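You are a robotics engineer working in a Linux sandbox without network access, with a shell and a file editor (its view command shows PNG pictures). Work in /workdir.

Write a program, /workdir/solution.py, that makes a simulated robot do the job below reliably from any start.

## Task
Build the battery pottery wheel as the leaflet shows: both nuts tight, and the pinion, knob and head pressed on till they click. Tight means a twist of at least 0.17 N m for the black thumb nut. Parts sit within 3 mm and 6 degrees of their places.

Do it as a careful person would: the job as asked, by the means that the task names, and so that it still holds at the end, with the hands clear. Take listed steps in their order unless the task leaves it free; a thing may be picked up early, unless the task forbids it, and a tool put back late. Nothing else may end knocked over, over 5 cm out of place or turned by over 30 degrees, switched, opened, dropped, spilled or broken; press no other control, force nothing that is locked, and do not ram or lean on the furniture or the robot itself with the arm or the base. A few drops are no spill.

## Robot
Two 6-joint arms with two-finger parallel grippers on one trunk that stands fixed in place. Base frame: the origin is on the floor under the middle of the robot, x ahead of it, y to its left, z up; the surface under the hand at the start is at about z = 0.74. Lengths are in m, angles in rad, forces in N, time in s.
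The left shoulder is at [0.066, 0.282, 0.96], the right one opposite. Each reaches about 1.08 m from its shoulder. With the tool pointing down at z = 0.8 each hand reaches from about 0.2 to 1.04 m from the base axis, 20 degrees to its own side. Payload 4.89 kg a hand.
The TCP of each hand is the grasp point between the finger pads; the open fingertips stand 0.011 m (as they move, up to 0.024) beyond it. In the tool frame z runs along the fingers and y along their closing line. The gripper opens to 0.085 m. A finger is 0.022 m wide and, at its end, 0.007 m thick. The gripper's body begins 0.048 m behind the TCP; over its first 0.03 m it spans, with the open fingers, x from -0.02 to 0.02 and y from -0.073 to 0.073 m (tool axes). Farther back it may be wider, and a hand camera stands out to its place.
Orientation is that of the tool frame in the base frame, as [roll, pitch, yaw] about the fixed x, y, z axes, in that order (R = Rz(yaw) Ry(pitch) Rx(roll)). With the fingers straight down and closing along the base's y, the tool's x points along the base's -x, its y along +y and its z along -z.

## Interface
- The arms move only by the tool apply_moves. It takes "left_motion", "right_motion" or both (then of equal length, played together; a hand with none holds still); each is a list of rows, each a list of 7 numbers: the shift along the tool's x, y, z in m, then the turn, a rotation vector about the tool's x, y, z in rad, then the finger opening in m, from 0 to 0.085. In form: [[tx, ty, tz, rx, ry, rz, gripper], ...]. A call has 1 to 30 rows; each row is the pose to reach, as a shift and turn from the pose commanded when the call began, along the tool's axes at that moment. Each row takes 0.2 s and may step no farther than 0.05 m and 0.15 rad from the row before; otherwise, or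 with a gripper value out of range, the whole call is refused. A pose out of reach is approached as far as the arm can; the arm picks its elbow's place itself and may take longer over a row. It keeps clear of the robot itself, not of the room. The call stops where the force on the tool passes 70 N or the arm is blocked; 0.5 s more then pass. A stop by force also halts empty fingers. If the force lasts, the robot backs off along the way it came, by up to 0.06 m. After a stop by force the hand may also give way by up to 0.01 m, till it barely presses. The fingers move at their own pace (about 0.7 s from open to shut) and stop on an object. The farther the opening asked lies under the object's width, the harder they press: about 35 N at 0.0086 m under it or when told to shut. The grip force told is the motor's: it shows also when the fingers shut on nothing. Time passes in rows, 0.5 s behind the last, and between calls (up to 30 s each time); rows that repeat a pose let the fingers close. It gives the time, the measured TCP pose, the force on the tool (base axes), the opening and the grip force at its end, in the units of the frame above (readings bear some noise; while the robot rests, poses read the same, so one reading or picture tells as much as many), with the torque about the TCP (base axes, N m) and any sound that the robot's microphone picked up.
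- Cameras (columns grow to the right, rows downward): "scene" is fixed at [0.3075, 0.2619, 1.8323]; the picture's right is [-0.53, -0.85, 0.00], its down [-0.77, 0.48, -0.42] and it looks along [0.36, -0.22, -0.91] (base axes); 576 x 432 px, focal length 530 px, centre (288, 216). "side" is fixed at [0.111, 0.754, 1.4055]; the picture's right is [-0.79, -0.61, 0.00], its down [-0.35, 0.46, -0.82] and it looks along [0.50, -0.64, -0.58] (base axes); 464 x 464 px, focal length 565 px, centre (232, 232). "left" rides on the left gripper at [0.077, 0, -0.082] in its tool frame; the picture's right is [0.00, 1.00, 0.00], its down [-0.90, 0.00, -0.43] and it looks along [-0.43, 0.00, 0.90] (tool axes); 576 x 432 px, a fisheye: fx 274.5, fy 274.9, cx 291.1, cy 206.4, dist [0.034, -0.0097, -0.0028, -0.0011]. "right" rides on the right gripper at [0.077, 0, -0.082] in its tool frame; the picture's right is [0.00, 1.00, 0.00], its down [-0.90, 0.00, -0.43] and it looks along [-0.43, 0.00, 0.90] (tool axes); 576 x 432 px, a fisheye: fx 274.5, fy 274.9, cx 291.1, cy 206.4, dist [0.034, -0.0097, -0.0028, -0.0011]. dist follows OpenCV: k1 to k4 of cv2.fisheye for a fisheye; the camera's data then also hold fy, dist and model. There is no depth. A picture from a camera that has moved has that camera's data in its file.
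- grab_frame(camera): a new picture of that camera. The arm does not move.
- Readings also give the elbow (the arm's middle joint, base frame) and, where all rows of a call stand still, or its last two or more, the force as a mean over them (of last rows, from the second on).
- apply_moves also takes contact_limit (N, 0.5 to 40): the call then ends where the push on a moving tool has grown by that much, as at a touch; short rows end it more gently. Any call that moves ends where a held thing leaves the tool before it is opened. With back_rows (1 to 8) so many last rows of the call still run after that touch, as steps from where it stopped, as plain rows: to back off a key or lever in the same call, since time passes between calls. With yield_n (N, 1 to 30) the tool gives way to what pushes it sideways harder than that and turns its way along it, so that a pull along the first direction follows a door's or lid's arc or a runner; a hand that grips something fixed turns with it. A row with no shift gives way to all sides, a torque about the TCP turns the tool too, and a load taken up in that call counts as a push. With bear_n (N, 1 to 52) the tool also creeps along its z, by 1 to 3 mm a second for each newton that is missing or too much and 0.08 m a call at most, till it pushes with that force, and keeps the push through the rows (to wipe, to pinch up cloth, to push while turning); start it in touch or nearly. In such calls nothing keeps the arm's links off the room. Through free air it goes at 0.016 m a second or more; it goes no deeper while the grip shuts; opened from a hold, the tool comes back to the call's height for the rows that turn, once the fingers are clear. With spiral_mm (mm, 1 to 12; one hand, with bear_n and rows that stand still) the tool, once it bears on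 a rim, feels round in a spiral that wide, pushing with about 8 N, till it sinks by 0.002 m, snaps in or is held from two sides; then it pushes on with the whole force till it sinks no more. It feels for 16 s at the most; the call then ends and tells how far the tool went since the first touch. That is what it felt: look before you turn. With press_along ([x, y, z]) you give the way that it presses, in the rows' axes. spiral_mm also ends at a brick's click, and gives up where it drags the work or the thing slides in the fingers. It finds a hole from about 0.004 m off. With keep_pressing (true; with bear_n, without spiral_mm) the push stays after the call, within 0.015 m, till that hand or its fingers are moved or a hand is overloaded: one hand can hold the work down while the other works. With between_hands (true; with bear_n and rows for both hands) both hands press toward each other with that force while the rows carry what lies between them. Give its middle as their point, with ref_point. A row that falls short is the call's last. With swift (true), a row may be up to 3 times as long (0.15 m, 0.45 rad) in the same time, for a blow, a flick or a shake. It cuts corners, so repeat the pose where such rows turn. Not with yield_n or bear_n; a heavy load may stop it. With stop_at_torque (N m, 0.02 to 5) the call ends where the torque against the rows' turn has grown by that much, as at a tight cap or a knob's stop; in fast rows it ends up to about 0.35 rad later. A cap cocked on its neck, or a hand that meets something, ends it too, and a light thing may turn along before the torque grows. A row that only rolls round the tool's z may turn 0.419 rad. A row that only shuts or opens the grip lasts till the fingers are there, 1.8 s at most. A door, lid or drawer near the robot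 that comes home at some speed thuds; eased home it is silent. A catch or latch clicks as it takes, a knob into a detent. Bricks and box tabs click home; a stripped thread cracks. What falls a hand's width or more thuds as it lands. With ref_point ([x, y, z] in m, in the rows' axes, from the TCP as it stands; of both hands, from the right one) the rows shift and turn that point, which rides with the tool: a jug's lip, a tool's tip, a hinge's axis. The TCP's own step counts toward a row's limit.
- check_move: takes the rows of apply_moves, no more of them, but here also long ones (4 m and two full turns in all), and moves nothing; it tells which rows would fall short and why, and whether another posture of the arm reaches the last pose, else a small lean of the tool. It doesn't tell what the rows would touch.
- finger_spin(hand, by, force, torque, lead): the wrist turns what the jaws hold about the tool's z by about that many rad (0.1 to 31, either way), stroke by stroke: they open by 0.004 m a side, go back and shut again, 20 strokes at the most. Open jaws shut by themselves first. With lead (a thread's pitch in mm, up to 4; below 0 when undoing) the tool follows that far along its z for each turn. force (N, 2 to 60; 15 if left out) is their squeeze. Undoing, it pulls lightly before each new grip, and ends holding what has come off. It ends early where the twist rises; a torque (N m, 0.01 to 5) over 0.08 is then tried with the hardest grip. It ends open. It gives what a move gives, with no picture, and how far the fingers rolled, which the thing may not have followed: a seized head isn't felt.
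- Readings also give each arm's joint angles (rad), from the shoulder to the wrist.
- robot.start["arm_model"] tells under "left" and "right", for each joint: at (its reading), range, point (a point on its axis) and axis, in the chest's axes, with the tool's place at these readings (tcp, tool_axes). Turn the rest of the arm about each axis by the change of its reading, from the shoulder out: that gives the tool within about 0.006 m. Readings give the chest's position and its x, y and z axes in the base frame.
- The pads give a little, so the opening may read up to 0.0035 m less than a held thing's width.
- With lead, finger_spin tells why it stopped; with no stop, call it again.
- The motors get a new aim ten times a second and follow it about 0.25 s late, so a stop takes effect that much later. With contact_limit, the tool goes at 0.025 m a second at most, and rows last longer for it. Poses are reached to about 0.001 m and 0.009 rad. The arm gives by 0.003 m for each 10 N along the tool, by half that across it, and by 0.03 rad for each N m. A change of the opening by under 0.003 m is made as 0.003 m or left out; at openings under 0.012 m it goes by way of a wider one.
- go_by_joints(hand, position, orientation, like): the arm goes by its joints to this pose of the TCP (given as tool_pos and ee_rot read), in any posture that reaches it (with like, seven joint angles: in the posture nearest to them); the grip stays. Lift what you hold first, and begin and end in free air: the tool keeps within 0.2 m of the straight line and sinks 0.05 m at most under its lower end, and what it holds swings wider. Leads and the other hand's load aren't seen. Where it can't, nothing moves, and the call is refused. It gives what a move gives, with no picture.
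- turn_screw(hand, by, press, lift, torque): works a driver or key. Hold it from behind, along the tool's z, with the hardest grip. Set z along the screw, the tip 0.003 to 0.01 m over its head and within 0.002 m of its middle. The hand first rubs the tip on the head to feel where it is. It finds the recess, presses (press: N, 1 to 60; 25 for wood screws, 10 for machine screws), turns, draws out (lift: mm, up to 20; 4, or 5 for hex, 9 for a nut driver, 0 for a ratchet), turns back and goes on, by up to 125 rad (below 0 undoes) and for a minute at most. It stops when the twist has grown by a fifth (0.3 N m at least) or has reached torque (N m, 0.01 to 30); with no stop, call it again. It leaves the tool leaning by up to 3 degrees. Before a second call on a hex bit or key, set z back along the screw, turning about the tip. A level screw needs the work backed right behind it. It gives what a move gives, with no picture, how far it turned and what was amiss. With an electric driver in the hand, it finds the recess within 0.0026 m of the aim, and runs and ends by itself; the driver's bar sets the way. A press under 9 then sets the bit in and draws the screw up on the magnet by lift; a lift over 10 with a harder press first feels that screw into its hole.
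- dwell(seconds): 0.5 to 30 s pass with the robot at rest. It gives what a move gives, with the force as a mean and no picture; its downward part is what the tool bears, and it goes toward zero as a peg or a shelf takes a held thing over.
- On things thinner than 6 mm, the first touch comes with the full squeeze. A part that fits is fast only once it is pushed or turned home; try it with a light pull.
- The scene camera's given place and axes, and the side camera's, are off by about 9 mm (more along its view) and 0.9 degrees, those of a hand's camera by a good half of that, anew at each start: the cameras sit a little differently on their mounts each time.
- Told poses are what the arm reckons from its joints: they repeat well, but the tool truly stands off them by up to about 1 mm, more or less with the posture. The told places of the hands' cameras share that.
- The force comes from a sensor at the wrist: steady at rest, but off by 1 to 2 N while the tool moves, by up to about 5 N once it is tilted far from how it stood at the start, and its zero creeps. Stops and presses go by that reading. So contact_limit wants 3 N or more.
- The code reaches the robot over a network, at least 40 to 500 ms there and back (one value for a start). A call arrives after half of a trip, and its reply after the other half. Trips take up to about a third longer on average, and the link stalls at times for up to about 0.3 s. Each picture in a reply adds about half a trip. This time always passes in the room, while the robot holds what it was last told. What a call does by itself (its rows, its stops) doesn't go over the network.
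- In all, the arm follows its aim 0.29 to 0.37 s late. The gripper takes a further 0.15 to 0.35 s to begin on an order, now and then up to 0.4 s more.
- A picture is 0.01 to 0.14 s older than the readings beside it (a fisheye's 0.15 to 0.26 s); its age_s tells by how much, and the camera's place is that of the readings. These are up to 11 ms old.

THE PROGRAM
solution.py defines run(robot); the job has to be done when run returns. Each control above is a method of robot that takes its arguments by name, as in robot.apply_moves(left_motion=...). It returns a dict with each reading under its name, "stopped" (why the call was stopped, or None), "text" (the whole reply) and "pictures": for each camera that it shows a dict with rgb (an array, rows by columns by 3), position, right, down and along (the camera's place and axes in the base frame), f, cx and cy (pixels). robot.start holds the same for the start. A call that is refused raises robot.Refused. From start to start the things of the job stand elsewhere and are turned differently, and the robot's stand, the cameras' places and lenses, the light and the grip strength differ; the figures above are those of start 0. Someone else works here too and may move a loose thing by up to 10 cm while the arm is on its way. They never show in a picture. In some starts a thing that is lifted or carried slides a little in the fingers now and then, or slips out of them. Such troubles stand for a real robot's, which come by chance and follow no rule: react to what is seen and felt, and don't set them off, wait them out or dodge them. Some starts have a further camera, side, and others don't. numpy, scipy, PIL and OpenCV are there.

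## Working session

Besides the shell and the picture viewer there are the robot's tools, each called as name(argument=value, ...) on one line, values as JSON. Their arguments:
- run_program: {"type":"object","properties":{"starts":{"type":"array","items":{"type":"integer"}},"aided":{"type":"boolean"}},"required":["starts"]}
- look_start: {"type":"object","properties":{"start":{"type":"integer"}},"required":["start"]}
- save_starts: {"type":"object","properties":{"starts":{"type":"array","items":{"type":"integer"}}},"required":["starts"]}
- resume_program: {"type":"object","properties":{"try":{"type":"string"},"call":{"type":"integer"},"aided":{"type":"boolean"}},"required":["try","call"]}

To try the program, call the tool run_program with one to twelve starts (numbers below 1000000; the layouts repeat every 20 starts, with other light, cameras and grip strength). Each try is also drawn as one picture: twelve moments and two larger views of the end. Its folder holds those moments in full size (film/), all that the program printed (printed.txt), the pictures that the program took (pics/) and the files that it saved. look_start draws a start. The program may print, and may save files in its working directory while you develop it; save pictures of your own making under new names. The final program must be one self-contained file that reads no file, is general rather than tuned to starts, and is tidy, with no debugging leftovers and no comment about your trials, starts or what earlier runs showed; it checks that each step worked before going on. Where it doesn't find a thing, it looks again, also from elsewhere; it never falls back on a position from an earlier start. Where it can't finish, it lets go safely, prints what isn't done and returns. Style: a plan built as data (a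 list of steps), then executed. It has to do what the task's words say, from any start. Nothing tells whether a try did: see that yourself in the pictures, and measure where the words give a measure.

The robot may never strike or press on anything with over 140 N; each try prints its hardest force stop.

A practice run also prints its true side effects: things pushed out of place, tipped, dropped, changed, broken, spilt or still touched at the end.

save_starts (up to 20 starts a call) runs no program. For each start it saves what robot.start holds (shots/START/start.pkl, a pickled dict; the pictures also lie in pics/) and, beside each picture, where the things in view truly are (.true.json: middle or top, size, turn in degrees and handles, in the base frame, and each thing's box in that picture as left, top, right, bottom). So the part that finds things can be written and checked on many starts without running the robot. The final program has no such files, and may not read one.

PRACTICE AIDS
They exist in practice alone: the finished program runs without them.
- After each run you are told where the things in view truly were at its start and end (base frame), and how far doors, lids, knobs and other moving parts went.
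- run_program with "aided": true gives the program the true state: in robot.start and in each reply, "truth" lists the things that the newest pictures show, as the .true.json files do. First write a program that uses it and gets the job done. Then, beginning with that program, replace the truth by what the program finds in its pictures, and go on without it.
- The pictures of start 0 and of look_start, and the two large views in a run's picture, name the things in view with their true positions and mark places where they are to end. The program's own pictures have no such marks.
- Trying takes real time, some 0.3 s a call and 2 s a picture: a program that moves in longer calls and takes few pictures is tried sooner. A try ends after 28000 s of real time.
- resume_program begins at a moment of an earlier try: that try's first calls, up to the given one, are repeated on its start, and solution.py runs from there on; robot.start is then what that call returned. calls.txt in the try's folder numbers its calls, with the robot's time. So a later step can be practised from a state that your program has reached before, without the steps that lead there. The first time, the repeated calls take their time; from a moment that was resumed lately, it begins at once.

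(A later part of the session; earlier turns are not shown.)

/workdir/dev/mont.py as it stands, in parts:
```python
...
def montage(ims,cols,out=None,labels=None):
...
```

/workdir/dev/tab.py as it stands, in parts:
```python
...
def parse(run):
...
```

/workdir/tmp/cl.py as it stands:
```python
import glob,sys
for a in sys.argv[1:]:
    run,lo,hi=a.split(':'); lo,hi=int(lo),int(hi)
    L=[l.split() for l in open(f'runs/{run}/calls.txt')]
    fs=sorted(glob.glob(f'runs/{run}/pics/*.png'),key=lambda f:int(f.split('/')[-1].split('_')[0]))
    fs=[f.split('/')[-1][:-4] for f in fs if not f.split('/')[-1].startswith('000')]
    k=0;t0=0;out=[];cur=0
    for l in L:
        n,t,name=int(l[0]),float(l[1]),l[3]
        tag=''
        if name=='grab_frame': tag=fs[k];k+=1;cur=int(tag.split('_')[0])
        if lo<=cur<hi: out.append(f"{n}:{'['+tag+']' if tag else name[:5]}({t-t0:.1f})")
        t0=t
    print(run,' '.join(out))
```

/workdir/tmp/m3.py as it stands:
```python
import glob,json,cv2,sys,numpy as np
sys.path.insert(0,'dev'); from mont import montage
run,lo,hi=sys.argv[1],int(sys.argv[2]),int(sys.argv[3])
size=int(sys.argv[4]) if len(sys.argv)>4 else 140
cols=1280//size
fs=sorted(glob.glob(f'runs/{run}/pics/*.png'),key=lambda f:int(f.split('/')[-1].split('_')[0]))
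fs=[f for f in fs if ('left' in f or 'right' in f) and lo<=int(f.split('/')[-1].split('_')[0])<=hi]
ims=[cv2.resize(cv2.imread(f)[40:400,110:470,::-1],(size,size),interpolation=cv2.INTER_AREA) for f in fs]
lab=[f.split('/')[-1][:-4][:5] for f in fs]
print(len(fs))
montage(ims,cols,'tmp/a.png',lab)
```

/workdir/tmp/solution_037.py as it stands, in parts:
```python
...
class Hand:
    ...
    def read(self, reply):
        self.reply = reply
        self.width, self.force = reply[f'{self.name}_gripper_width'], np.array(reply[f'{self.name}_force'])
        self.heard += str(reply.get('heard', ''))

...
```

View /workdir/tmp/b.png

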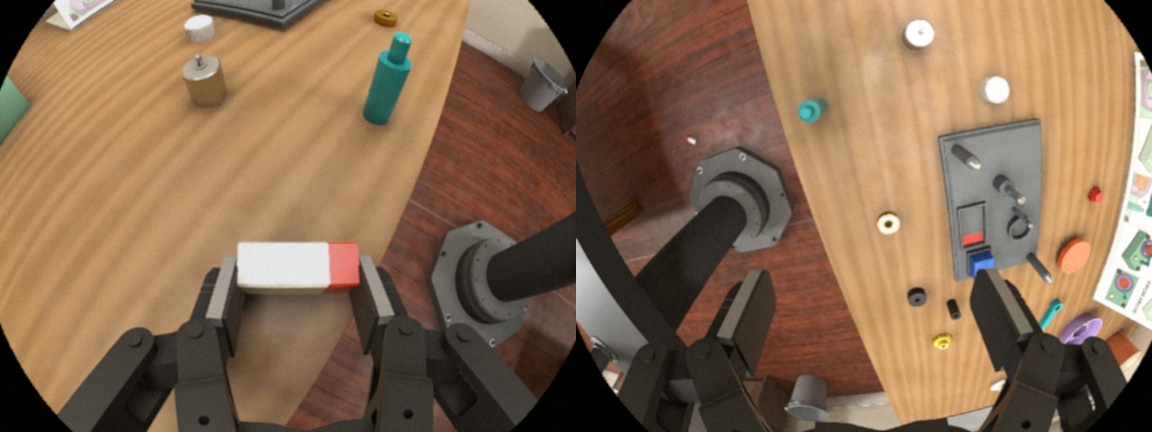

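```bash
cd /workdir; cat > solution.py <<'E'
def run(robot):
    print(robot.start['text'][:1200])
    print([t for t in robot.start.get('truth', []) if 'batt' in str(t)])
E
```

```text
(no output)
```

resume_program(try="037_start101", call=77, aided=true)

```text
start 101: the program ran to its end; ended at 204 s after 0 calls; force stops 0; side effects: pw battery on the floor; picture: runs/038_start101/film.png
truly, at the start (base frame, m): wheel chassis middle [0.74, 0.15, 0.776], turned -90.0 degrees; battery pack middle [0.614, 0.419, 0.749], turned -106.0 degrees; blue speed control middle [0.763, 0.336, 0.77], turned 162.0 degrees; motor middle [0.678, 0.345, 0.758], turned -60.0 degrees; black spacer sleeve middle [0.674, 0.007, 0.754], turned -136.0 degrees; brass thrust bearing middle [0.612, 0.161, 0.744], turned -2.0 degrees; yellow idler gear middle [0.655, -0.076, 0.748], turned -29.0 degrees; spindle gear middle [0.78, -0.313, 0.763], turned 21.0 degrees; green wheel cover middle [0.967, 0.499, 0.775], turned -176.0 degrees; purple slip pan middle [0.947, -0.186, 0.753], turned -9.0 degrees; teal guide post middle [0.572, 0.3, 0.771], turned 89.0 degrees; teal guide arm middle [0.852, -0.091, 0.747], turned -112.0 degrees; red pinion middle [0.899, 0.129, 0.748], turned 91.0 degrees; black thumb nut middle [0.728, -0.063, 0.746], turned -162.0 degrees; black thumb nut middle [0.627, 0.04, 0.746], turned -53.0 degrees; white speed knob middle [0.748, 0.282, 0.748], turned -84.0 degrees
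truly, at the end (base frame, m): wheel chassis middle [0.74, 0.15, 0.776], turned -90.0 degrees; battery pack middle [-0.109, 0.319, 0.013], turned 136.0 degrees; blue speed control middle [0.71, 0.087, 0.786], turned 90.0 degrees; motor middle [0.678, 0.345, 0.758], turned -60.0 degrees; black spacer sleeve middle [0.674, 0.007, 0.754], turned -136.0 degrees; brass thrust bearing middle [0.612, 0.161, 0.744], turned -2.0 degrees; yellow idler gear middle [0.655, -0.076, 0.748], turned -29.0 degrees; spindle gear middle [0.78, -0.313, 0.763], turned 21.0 degrees; green wheel cover middle [0.967, 0.499, 0.775], turned -176.0 degrees; purple slip pan middle [0.947, -0.186, 0.753], turned -9.0 degrees; teal guide post middle [0.572, 0.3, 0.771], turned 89.0 degrees; teal guide arm middle [0.852, -0.091, 0.747], turned -112.0 degrees; red pinion middle [0.899, 0.129, 0.748], turned 91.0 degrees; black thumb nut middle [0.728, -0.063, 0.746], turned -162.0 degrees; black thumb nut middle [0.627, 0.04, 0.746], turned -53.0 degrees; white speed knob middle [0.748, 0.282, 0.748], turned -84.0 degrees
clock: 203.7
left_tool_pos: [0.595, 0.2295, 0.7914]
left_ee_rot: [-3.14, 0.696, -2.62]
left_force: [-2.6, -1.0, -0.3]
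left_wrist_torque: [0.15, -0.3, -0.06]
left_gripper_width: 0.0
left_finger_force: 24.6
left_joint angles: [0.307, 0.641, 0.0, 2.187, 3.344, 2.061, 0.695]
left_elbow: [0.3001, 0.3369, 1.3009]
right_tool_pos: [0.3783, -0.5608, 0.9976]
right_ee_rot: [3.14, -0.005, 3.142]
right_force: [0.8, -0.2, 0.1]
right_wrist_torque: [0.0, 0.14, 0.03]
right_gripper_width: 0.0851
right_finger_force: 0.1
right_joint angles: [-0.81, -0.365, 0.0, 2.238, 1.868, 1.574, -0.81]
right_elbow: [-0.0391, -0.306, 1.357]
left joints allow a turn about the tool's z of: [3.665, -2.269]
chest position: [0.0, -0.0001, 0.96]
chest axes: [[1.0, 0.0, 0.0], [0.0, 1.0, 0.0], [0.0, 0.0, 1.0]]
[{'name': 'battery pack', 'centre': [-0.109, 0.319, 0.013], 'size': [0.048, 0.026, 0.018], 'yaw': 136.0, 'tilt': 90, 'foot_top_z': [0.0, 0.026]}]
```

```bash
cd /workdir; cp tmp/solution_037.py solution.py; cmp solution.py runs/037_start101/solution.py && echo restored
```

```text
restored
```

```bash
cd /workdir
cat tmp/m4.py; for s in $(seq 92 103); do echo -n "$s: $(wc -l < runs/037_start$s/calls.txt) calls, $(tail -1 runs/037_start$s/calls.txt | cut -d' ' -f2) s; "; cat runs/037_start$s/printed.txt | cut -c1-80; done
```

```text
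import glob,json,cv2,sys,numpy as np
# lists, per try, the pictures at which the jaws are wide open and the camera high (re-looks), to find detours
for s in range(80,92):
    fs=sorted(glob.glob(f'runs/035_start{s}/pics/*.json'),key=lambda f:int(f.split('/')[-1].split('_')[0]))
    out=[]
    for f in fs:
        n=int(f.split('/')[-1].split('_')[0])
        if n<41 or 'true' in f: continue
        c=json.load(open(f)); z=c['position'][2]
        if z>1.0 or c['along'][2]>-0.6: out.append(f"{n}{'S' if c['along'][2]>-0.6 else ''}")
    print(s,len(fs),' '.join(out))
92: 307 calls, 877.9 s; The pottery wheel is built.
93: 306 calls, 896.0 s; The pottery wheel is built.
94: 467 calls, 1375.3 s; The pottery wheel is built.
95: 375 calls, 1040.3 s; The pottery wheel is built.
96: 300 calls, 938.0 s; The pottery wheel is built.
97: 325 calls, 946.3 s; The pottery wheel is built.
98: 484 calls, 1527.8 s; The pottery wheel is built.
99: 330 calls, 1001.1 s; The pottery wheel is built.
100: 328 calls, 963.2 s; The pottery wheel is built.
101: 158 calls, 437.4 s; Stopped: the battery pack was not found. Not put in: battery pack, motor, pinion
102: 320 calls, 929.5 s; The pottery wheel is built.
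103: 317 calls, 880.0 s; The pottery wheel is built.
```

```bash
cd /workdir; sed -i 's/range(80,92)/range(92,104)/; s/035_start/037_start/' tmp/m4.py; python tmp/m4.py
```

```text
92 104 190 198 200 340 342 345
93 103 191 201 341 343 345
94 156 90 92 94 116 118 121 142 144 146 157S 160S 271 278 280 373 375 377 433 436 438 463 465 467 492 494 497 500S 509 511 513
95 119 191 199 201 220 227 230 248 256 258 397 399 401 404S 413 415 417
96 102 189 198 200 335 337 339
97 108 184 194 197 344 346 348 352S 362 364 366
98 168 91 93 96 113 116 118 134 136 138 154 156 158 175 177 179 196 198 200 317 319 321 340 342 344 380 522 524 526
99 108 195 203 205 339 350 352 354 358S 368 371 373
100 112 200 202 205 208 210 213 216 223 225 365 367 369
101 66 74 76 79 103 105 107 110 112 114 116 120 122 124 126 137 139 141 143 146 148 151 153 157 159 161 163 166 168 171 173
102 107 190 197 199 338 340 342 345S 355 357 359
103 107 184 193 195 335 337 339 342S 352 354 356
```

```bash
cd /workdir; python tmp/m3.py 037_start98 72 222 160; python tmp/cl.py 037_start98:72:222
```

```text
48
037_start98 61:[076_left](0.1) 62:apply(5.2) 63:[078_left](0.1) 64:apply(2.8) 65:apply(1.3) 66:[082_left](0.1) 67:apply(4.6) 68:[084_left](0.1) 69:apply(1.6) 70:apply(1.3) 71:apply(1.1) 72:apply(1.1) 73:apply(1.9) 74:[091_left](0.1) 75:apply(3.3) 76:[093_left](0.1) 77:apply(3.4) 78:[096_left](0.1) 79:apply(21.4) 80:apply(1.3) 81:[100_left](0.1) 82:apply(3.4) 83:[102_left](0.1) 84:apply(3.3) 85:[104_left](0.1) 86:apply(34.6) 87:apply(4.7) 88:[108_right](0.2) 89:apply(1.4) 90:apply(1.0) 91:apply(0.9) 92:apply(3.5) 93:[113_right](0.1) 94:apply(3.4) 95:[116_right](0.1) 96:apply(3.3) 97:[118_right](0.1) 98:apply(19.6) 99:apply(1.3) 100:[122_right](0.1) 101:apply(3.3) 102:[124_right](0.1) 103:apply(3.4) 104:[126_right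](0.0) 105:apply(34.2) 106:[129_right](0.1) 107:apply(1.4) 108:apply(1.0) 109:apply(0.9) 110:apply(3.1) 111:[134_right](0.1) 112:apply(3.3) 113:[136_right](0.1) 114:apply(3.4) 115:[138_right](0.1) 116:apply(18.3) 117:apply(1.2) 118:[142_right](0.1) 119:apply(3.4) 120:[144_right](0.1) 121:apply(3.3) 122:[146_right](0.1) 123:apply(34.1) 124:[149_right](0.1) 125:apply(1.5) 126:apply(1.2) 127:apply(0.8) 128:apply(3.3) 129:[154_right](0.1) 130:apply(3.4) 131:[156_right](0.1) 132:apply(3.3) 133:[158_right](0.1) 134:apply(20.4) 135:apply(1.3) 136:[162_right](0.1) 137:apply(3.3) 138:[164_right](0.2) 139:apply(3.3) 140:[166_right](0.1) 141:apply(34.7) 142:apply(4.8) 143:[170_left](0.0) 144:apply(1.4) 145:apply(1.1) 146:apply(0.9) 147:apply(4.3) 148:[175_left](0.1) 149:apply(3.3) 150:[177_left](0.1) 151:apply(3.4) 152:[179_left](0.1) 153:apply(19.6) 154:apply(1.2) 155:[183_left](0.1) 156:apply(3.4) 157:[185_left](0.1) 158:apply(3.3) 159:[187_left](0.1) 160:apply(34.6) 161:apply(4.7) 162:[191_right](0.1) 163:apply(1.4) 164:apply(1.2) 165:apply(0.9) 166:apply(3.1) 167:[196_right](0.1) 168:apply(3.3) 169:[198_right](0.1) 170:apply(3.4) 171:[200_right](0.1) 172:apply(22.5) 173:apply(1.3) 174:[204_right](0.0) 175:apply(3.5) 176:[206_right](0.1) 177:apply(3.4) 178:[208_right](0.1) 179:apply(33.7) 180:[211_right](0.1) 181:apply(2.1) 182:apply(1.3) 183:[214_right](0.1) 184:apply(4.0) 185:apply(2.2) 186:apply(1.2) 187:apply(0.9) 188:apply(0.9) 189:apply(2.6) 190:[221_right](0.1) 191:apply(2.8) 192:apply(1.4)
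```

View /workdir/tmp/a.png

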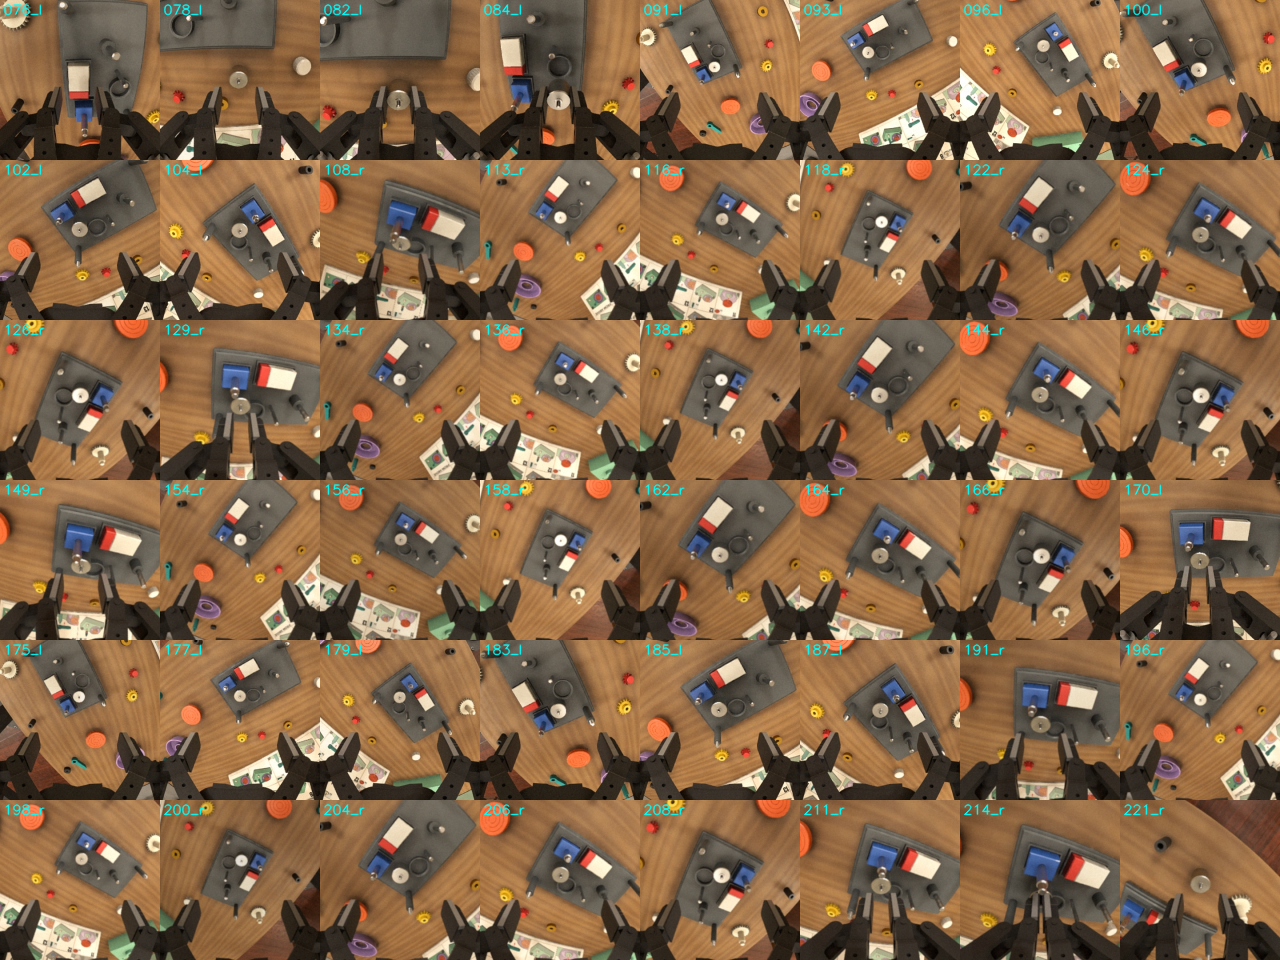

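```bash
cd /workdir; python tmp/m3.py 037_start98 296 400 160; python tmp/cl.py 037_start98:296:400; cp tmp/a.png tmp/a98.png; python tmp/m3.py 037_start94 74 185 160; python tmp/cl.py 037_start94:74:185; cp tmp/a.png tmp/a94.png
```

```text
34
037_start98 262:[296_right](0.1) 263:apply(1.7) 264:[298_right](0.1) 265:apply(1.6) 266:apply(2.6) 267:apply(1.3) 268:apply(0.9) 269:apply(0.9) 270:[304_right](0.0) 271:apply(6.5) 272:apply(3.9) 273:[307_left](0.1) 274:apply(2.9) 275:apply(1.3) 276:[311_left](0.1) 277:apply(1.5) 278:apply(1.7) 279:apply(1.0) 280:apply(0.9) 281:apply(3.7) 282:[317_left](0.1) 283:apply(3.4) 284:[319_left](0.1) 285:apply(3.3) 286:[321_left](0.1) 287:apply(35.1) 288:apply(1.3) 289:[325_left](0.2) 290:apply(3.3) 291:[327_left](0.1) 292:apply(3.4) 293:[329_left](0.1) 294:apply(14.9) 295:[331_left](0.1) 296:apply(3.0) 297:apply(1.2) 298:[334_left](0.1) 299:apply(2.2) 300:apply(1.3) 301:apply(1.1) 302:apply(0.8) 303:apply(3.5) 304:[340_left](0.1) 305:apply(3.4) 306:[342_left](0.1) 307:apply(3.3) 308:[344_left](0.1) 309:apply(35.1) 310:apply(1.3) 311:[348_left](0.1) 312:apply(3.4) 313:[350_left](0.0) 314:apply(3.4) 315:[352_left](0.1) 316:apply(14.6) 317:[354_left](0.1) 318:apply(2.9) 319:apply(1.3) 320:[357_left](0.1) 321:apply(3.0) 322:[359_left](0.1) 323:apply(1.9) 324:[361_left](0.1) 325:apply(1.6) 326:apply(1.7) 327:apply(1.4) 328:[365_left](0.1) 329:apply(2.6) 330:apply(1.7) 331:apply(0.9) 332:apply(0.8) 333:[370_left](0.1) 334:apply(2.3) 335:[372_left](0.1) 336:apply(4.6) 337:[375_left](0.1) 338:apply(2.4) 339:apply(1.4) 340:[378_left](0.2) 341:apply(5.0) 342:[380_left](0.1) 343:apply(2.7) 344:[382_left](0.1) 345:apply(1.2) 346:apply(5.1) 347:apply(1.9) 348:apply(1.5) 349:[387_left](0.1) 350:apply(2.6) 351:apply(1.5) 352:apply(5.4) 353:apply(1.3) 354:apply(0.9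) 355:apply(0.9) 356:[394_left](0.1) 357:apply(5.3) 358:[396_left](0.1) 359:apply(2.3) 360:apply(1.2) 361:[399_left](0.1) 362:apply(4.6)
32
037_start94 62:[077_left](0.1) 63:apply(5.4) 64:[079_left](0.1) 65:apply(2.8) 66:apply(1.4) 67:[083_left](0.1) 68:apply(1.7) 69:apply(1.3) 70:apply(1.2) 71:apply(1.0) 72:apply(3.7) 73:[090_left](0.1) 74:apply(3.4) 75:[092_left](0.1) 76:apply(3.4) 77:[094_left](0.1) 78:apply(11.0) 79:apply(1.2) 80:[098_left](0.0) 81:apply(3.4) 82:[100_left](0.1) 83:apply(3.4) 84:[102_left](0.1) 85:apply(10.5) 86:apply(1.3) 87:[106_left](0.0) 88:apply(2.8) 89:apply(1.4) 90:[109_left](0.1) 91:apply(4.0) 92:apply(1.4) 93:apply(1.2) 94:apply(0.9) 95:apply(4.2) 96:[116_left](0.1) 97:apply(3.4) 98:[118_left](0.1) 99:apply(3.4) 100:[121_left](0.1) 101:apply(10.7) 102:apply(1.4) 103:[124_left](0.0) 104:apply(3.4) 105:[127_left](0.1) 106:apply(3.4) 107:[129_left](0.1) 108:apply(8.0) 109:[132_left](0.0) 110:apply(2.7) 111:apply(1.6) 112:[135_left](0.1) 113:apply(4.7) 114:apply(1.4) 115:apply(1.1) 116:apply(1.0) 117:apply(5.0) 118:[142_left](0.1) 119:apply(3.4) 120:[144_left](0.1) 121:apply(3.4) 122:[146_left](0.1) 123:apply(17.7) 124:apply(1.1) 125:[150_left](0.1) 126:apply(3.4) 127:[152_left](0.1) 128:apply(3.4) 129:[154_left](0.1) 130:apply(14.1) 131:[157_left](0.1) 132:apply(2.9) 133:apply(1.5) 134:[160_left](0.1) 135:apply(5.3) 136:apply(3.3) 137:apply(2.2) 138:apply(1.3) 139:apply(1.2) 140:apply(1.0) 141:apply(5.8) 142:apply(1.0) 143:[170_left](0.1) 144:apply(2.8) 145:apply(1.5) 146:[173_left](0.1) 147:apply(4.5) 148:[175_left](0.0) 149:apply(2.5) 150:[178_left](0.1) 151:apply(1.3) 152:apply(2.0) 153:apply(1.3) 154:apply(1.0) 155:apply(1.0) 156:[184_left](0.1) 157:apply(5.2)
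```

View /workdir/tmp/a98.png

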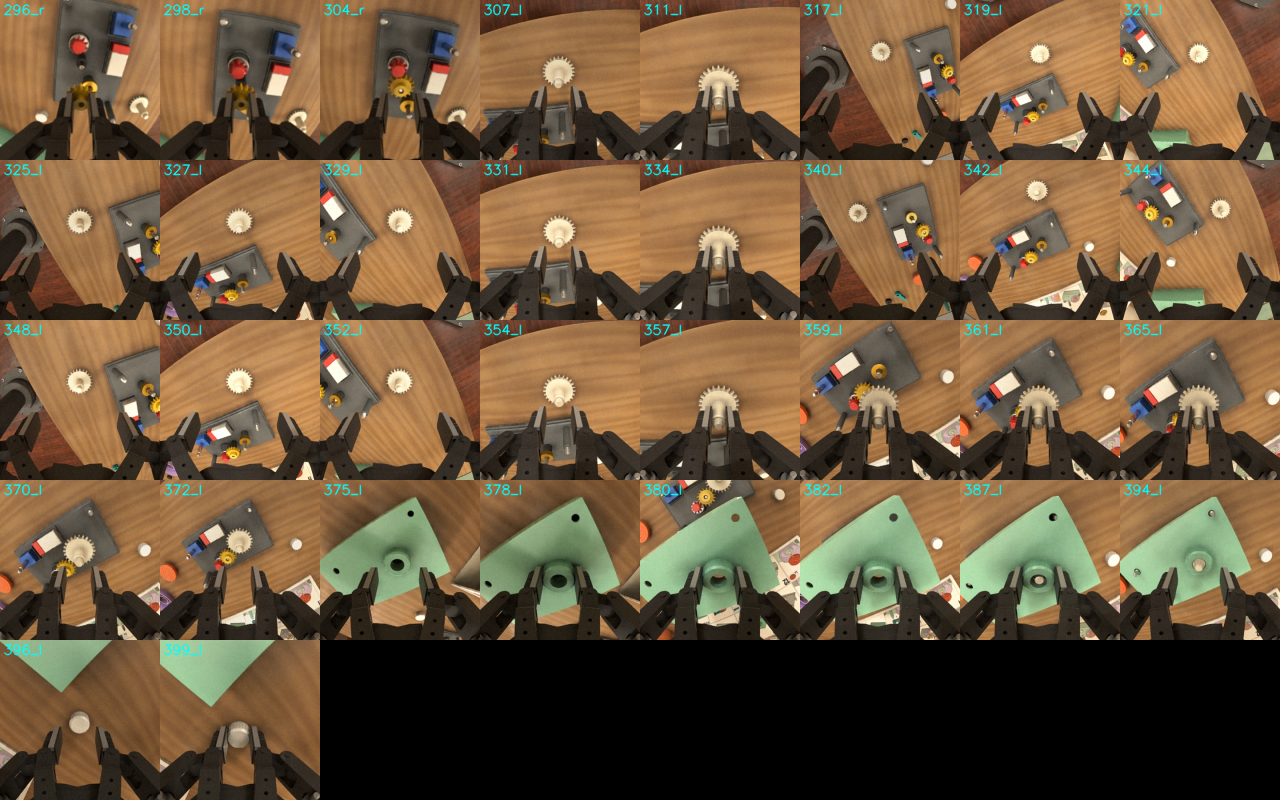

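View /workdir/tmp/a94.png

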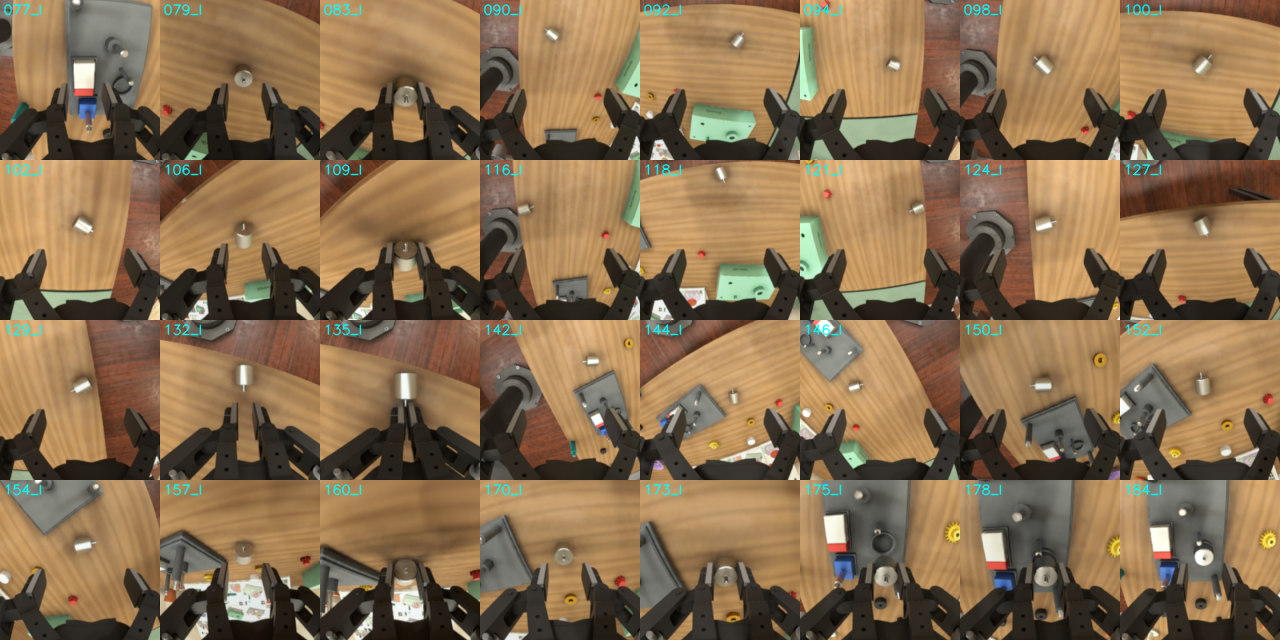

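```bash
cd /workdir; python tmp/m3.py 037_start94 358 490 160; python tmp/cl.py 037_start94:358:490; cp tmp/a.png tmp/a94.png; python tmp/m3.py 037_start95 186 275 160; python tmp/cl.py 037_start95:186:275; cp tmp/a.png tmp/a95.png;  python tmp/m3.py 037_start100 184 228 160; python tmp/cl.py 037_start100:184:228; cp tmp/a.png tmp/a100.png; python tmp/m3.py 037_start99 322 356 160; python tmp/cl.py 037_start99:322:356; python -c "
import cv2,numpy as np
cv2.imwrite('tmp/a100.png',np.vstack([cv2.imread('tmp/a100.png'),cv2.imread('tmp/a.png')]))"
```

```text
40
037_start94 320:[362_right](0.0) 321:apply(4.7) 322:[364_right](0.0) 323:apply(2.3) 324:apply(2.0) 325:[367_right](0.1) 326:apply(4.3) 327:apply(1.5) 328:apply(1.2) 329:apply(1.0) 330:apply(3.6) 331:[373_right](0.0) 332:apply(3.5) 333:[375_right](0.0) 334:apply(3.5) 335:[377_right](0.0) 336:apply(35.2) 337:apply(1.4) 338:[381_right](0.1) 339:apply(3.4) 340:[383_right](0.1) 341:apply(3.5) 342:[385_right](0.0) 343:apply(25.0) 344:[387_right](0.1) 345:apply(2.3) 346:apply(1.6) 347:[390_right](0.0) 348:apply(3.3) 349:[392_right](0.1) 350:apply(2.3) 351:[394_right](0.1) 352:apply(2.1) 353:apply(1.8) 354:apply(1.5) 355:[398_right](0.1) 356:apply(2.9) 357:apply(1.9) 358:apply(1.8) 359:apply(1.0) 360:apply(1.0) 361:[405_right](0.0) 362:apply(6.5) 363:apply(4.7) 364:[408_left](0.0) 365:apply(3.2) 366:apply(1.4) 367:[411_left](0.0) 368:apply(3.3) 369:[413_left](0.1) 370:apply(2.7) 371:[415_left](0.0) 372:apply(2.2) 373:apply(2.6) 374:apply(1.4) 375:apply(1.2) 376:apply(0.9) 377:[421_left](0.1) 378:apply(4.8) 379:apply(3.6) 380:[424_right](0.1) 381:apply(2.3) 382:apply(1.6) 383:[427_right](0.0) 384:apply(3.4) 385:apply(1.2) 386:apply(1.1) 387:apply(1.0) 388:apply(2.6) 389:[433_right](0.1) 390:apply(3.4) 391:[436_right](0.1) 392:apply(3.4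) 393:[438_right](0.1) 394:apply(27.5) 395:apply(1.6) 396:[441_right](0.1) 397:apply(3.4) 398:[443_right](0.1) 399:apply(3.4) 400:[445_right](0.1) 401:apply(21.9) 402:apply(3.4) 403:[449_right](0.1) 404:apply(2.4) 405:apply(2.0) 406:[452_right](0.1) 407:apply(5.3) 408:apply(2.8) 409:apply(2.2) 410:apply(1.4) 411:apply(1.1) 412:apply(1.0) 413:apply(1.4) 414:apply(1.1) 415:apply(1.0) 416:apply(3.7) 417:[463_right](0.1) 418:apply(3.5) 419:[465_right](0.0) 420:apply(3.5) 421:[467_right](0.1) 422:apply(35.3) 423:apply(1.3) 424:[471_right](0.1) 425:apply(3.4) 426:[473_right](0.1) 427:apply(3.5) 428:[475_right](0.0) 429:apply(28.0) 430:[477_right](0.1) 431:apply(2.3) 432:apply(1.6) 433:[480_right](0.1) 434:apply(4.3) 435:[482_right](0.0) 436:apply(2.5) 437:[484_right](0.1) 438:apply(2.4) 439:apply(2.6) 440:apply(1.4) 441:apply(0.9) 442:apply(1.0) 443:apply(5.2) 444:apply(1.2)
21
037_start95 160:[188_right](0.1) 161:apply(5.8) 162:apply(4.3) 163:[191_left](0.1) 164:apply(3.5) 165:[193_left](0.1) 166:apply(2.5) 167:apply(1.4) 168:[197_left](0.1) 169:apply(5.1) 170:[199_left](0.2) 171:apply(2.7) 172:[201_left](0.1) 173:apply(1.3) 174:apply(5.2) 175:apply(1.4) 176:apply(1.7) 177:[207_left](0.1) 178:apply(2.8) 179:apply(1.6) 180:apply(3.8) 181:apply(1.2) 182:apply(1.0) 183:apply(5.0) 184:apply(2.4) 185:apply(1.4) 186:apply(1.0) 187:apply(1.0) 188:apply(3.4) 189:[220_left](0.2) 190:apply(3.3) 191:[222_left](0.1) 192:apply(2.4) 193:apply(1.5) 194:[225_left](0.2) 195:apply(5.1) 196:[227_left](0.1) 197:apply(2.3) 198:[230_left](0.2) 199:apply(1.2) 200:apply(5.2) 201:apply(1.4) 202:apply(1.6) 203:[235_left](0.1) 204:apply(2.7) 205:apply(1.6) 206:apply(6.0) 207:apply(1.2) 208:apply(1.0) 209:apply(5.0) 210:apply(2.7) 211:apply(1.1) 212:apply(1.0) 213:apply(1.0) 214:apply(3.7) 215:[248_left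](0.1) 216:apply(3.6) 217:[250_left](0.1) 218:apply(2.4) 219:apply(1.3) 220:[253_left](0.2) 221:apply(5.2) 222:[256_left](0.2) 223:apply(2.2) 224:[258_left](0.2) 225:apply(1.3) 226:apply(5.2) 227:apply(1.4) 228:apply(1.6) 229:[263_left](0.1) 230:apply(2.7) 231:apply(1.6) 232:apply(8.1) 233:apply(1.4) 234:apply(1.0) 235:apply(1.0) 236:[271_left](0.1) 237:apply(4.2) 238:[273_left](0.2) 239:apply(2.3) 240:apply(1.6)
14
037_start100 161:[189_right](0.2) 162:apply(5.7) 163:apply(3.9) 164:[193_left](0.2) 165:apply(4.6) 166:[195_left](0.3) 167:apply(1.6) 168:apply(1.2) 169:apply(1.0) 170:apply(2.5) 171:[200_left](0.2) 172:apply(3.5) 173:[202_left](0.3) 174:apply(3.6) 175:[205_left](0.2) 176:apply(11.6) 177:apply(1.1) 178:[208_left](0.2) 179:apply(3.6) 180:[210_left](0.2) 181:apply(3.6) 182:[213_left](0.2) 183:apply(19.3) 184:[216_left](0.3) 185:apply(4.5) 186:[218_left](0.3) 187:apply(2.5) 188:apply(1.7) 189:[221_left](0.2) 190:apply(5.2) 191:[223_left](0.3) 192:apply(2.8) 193:[225_left](0.2) 194:apply(1.4) 195:apply(5.3) 196:apply(2.7) 197:apply(1.8) 198:apply(1.1) 199:apply(1.0)
9
037_start99 280:[322_left](0.2) 281:apply(2.3) 282:apply(1.9) 283:apply(1.7) 284:apply(1.5) 285:apply(1.3) 286:apply(1.1) 287:[330_left](0.2) 288:apply(5.2) 289:apply(4.5) 290:[333_right](0.3) 291:apply(2.4) 292:apply(1.8) 293:[336_right](0.2) 294:apply(5.5) 295:apply(2.7) 296:[339_right](0.2) 297:apply(2.8) 298:[341_right](0.2) 299:apply(2.2) 300:apply(2.8) 301:apply(1.5) 302:apply(1.1) 303:apply(1.1) 304:apply(4.8) 305:apply(4.1) 306:[350_left](0.3) 307:apply(3.6) 308:[352_left](0.3) 309:apply(3.6) 310:[354_left](0.3) 311:apply(5.7) 312:apply(5.6) 313:apply(2.0)
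```

View /workdir/tmp/a94.png

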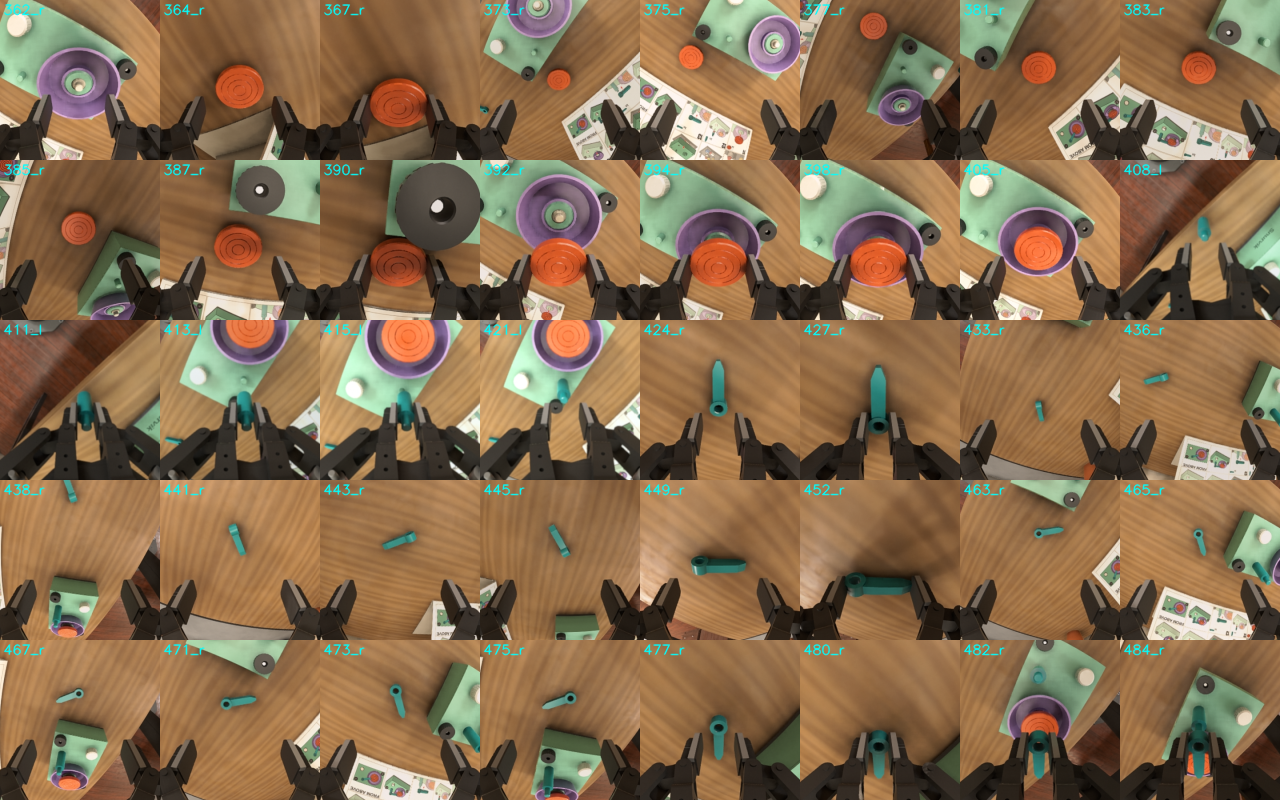

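View /workdir/tmp/a95.png

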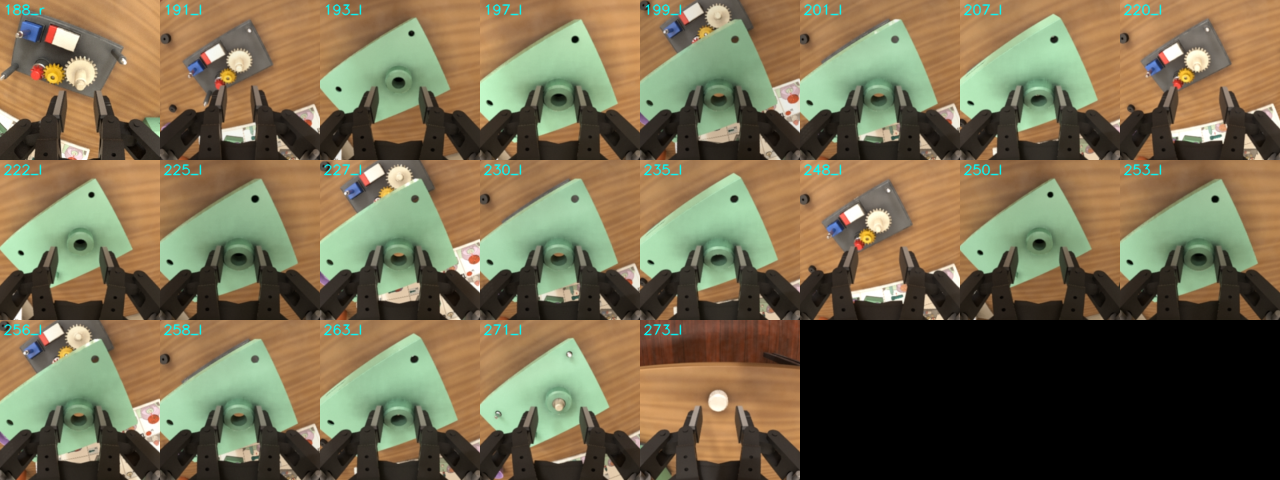

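View /workdir/tmp/a100.png

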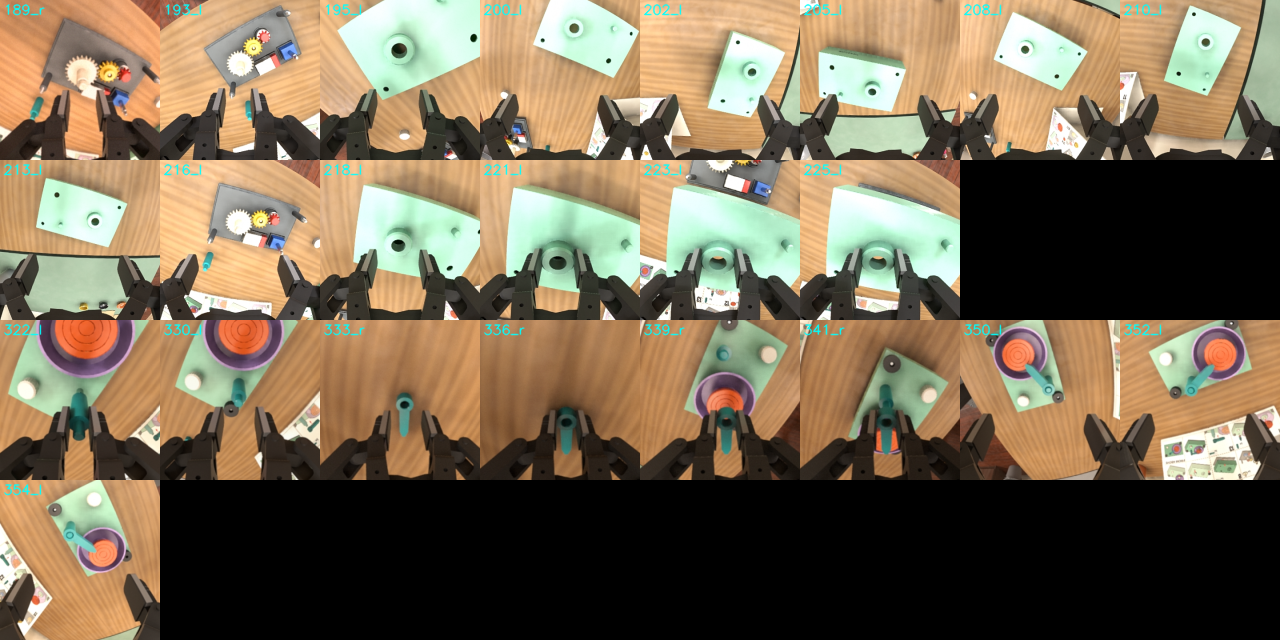

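```bash
cd /workdir; python - <<'E'
import glob,cv2,sys
sys.path.insert(0,'dev'); from mont import montage
ims,lab=[],[]
for s in range(92,104):
    if s==101: continue
    fs=sorted(glob.glob(f'runs/037_start{s}/pics/*.png'),key=lambda f:int(f.split('/')[-1].split('_')[0]))
    ims.append(cv2.resize(cv2.imread(fs[-2])[40:360,130:450,::-1],(320,320))); lab.append(str(s))
montage(ims,4,'tmp/a.png',lab)
E
cmp solution.py tmp/solution_037.py && cmp solution.py runs/037_start103/solution.py && python -c "import ast;ast.parse(open('solution.py').read());print('final file = tested file')"; grep -n "open(\|pickle\|truth\|print(" solution.py
```

```text
final file = tested file
1946:        print(f'The hands could not be cleared: {reason}')
1957:        print(f'Stopped: {reason}. Not put in: {", ".join(left)}.')
1959:        print('The pottery wheel is built.')
```

View /workdir/tmp/a.png

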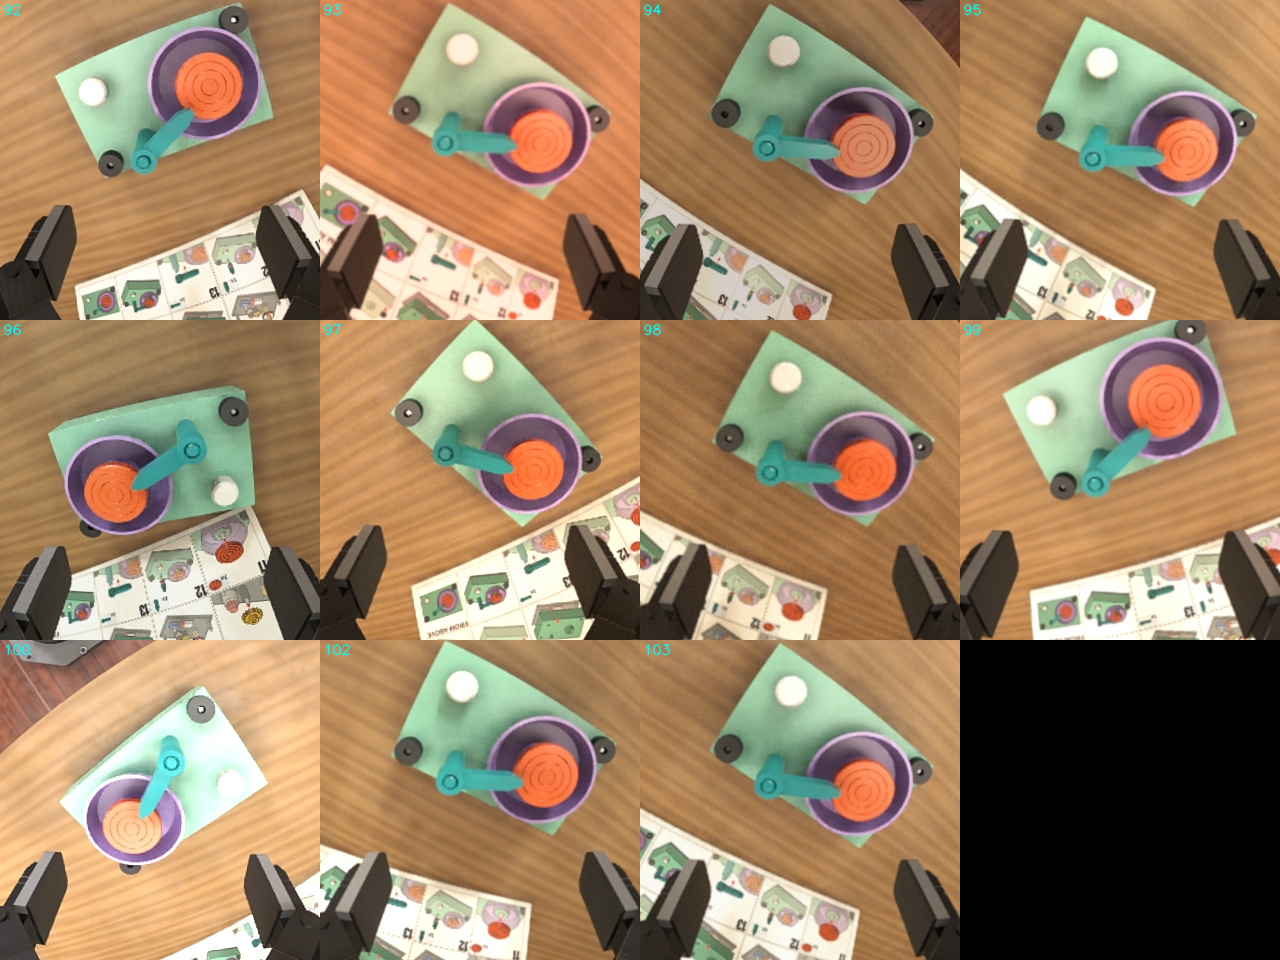

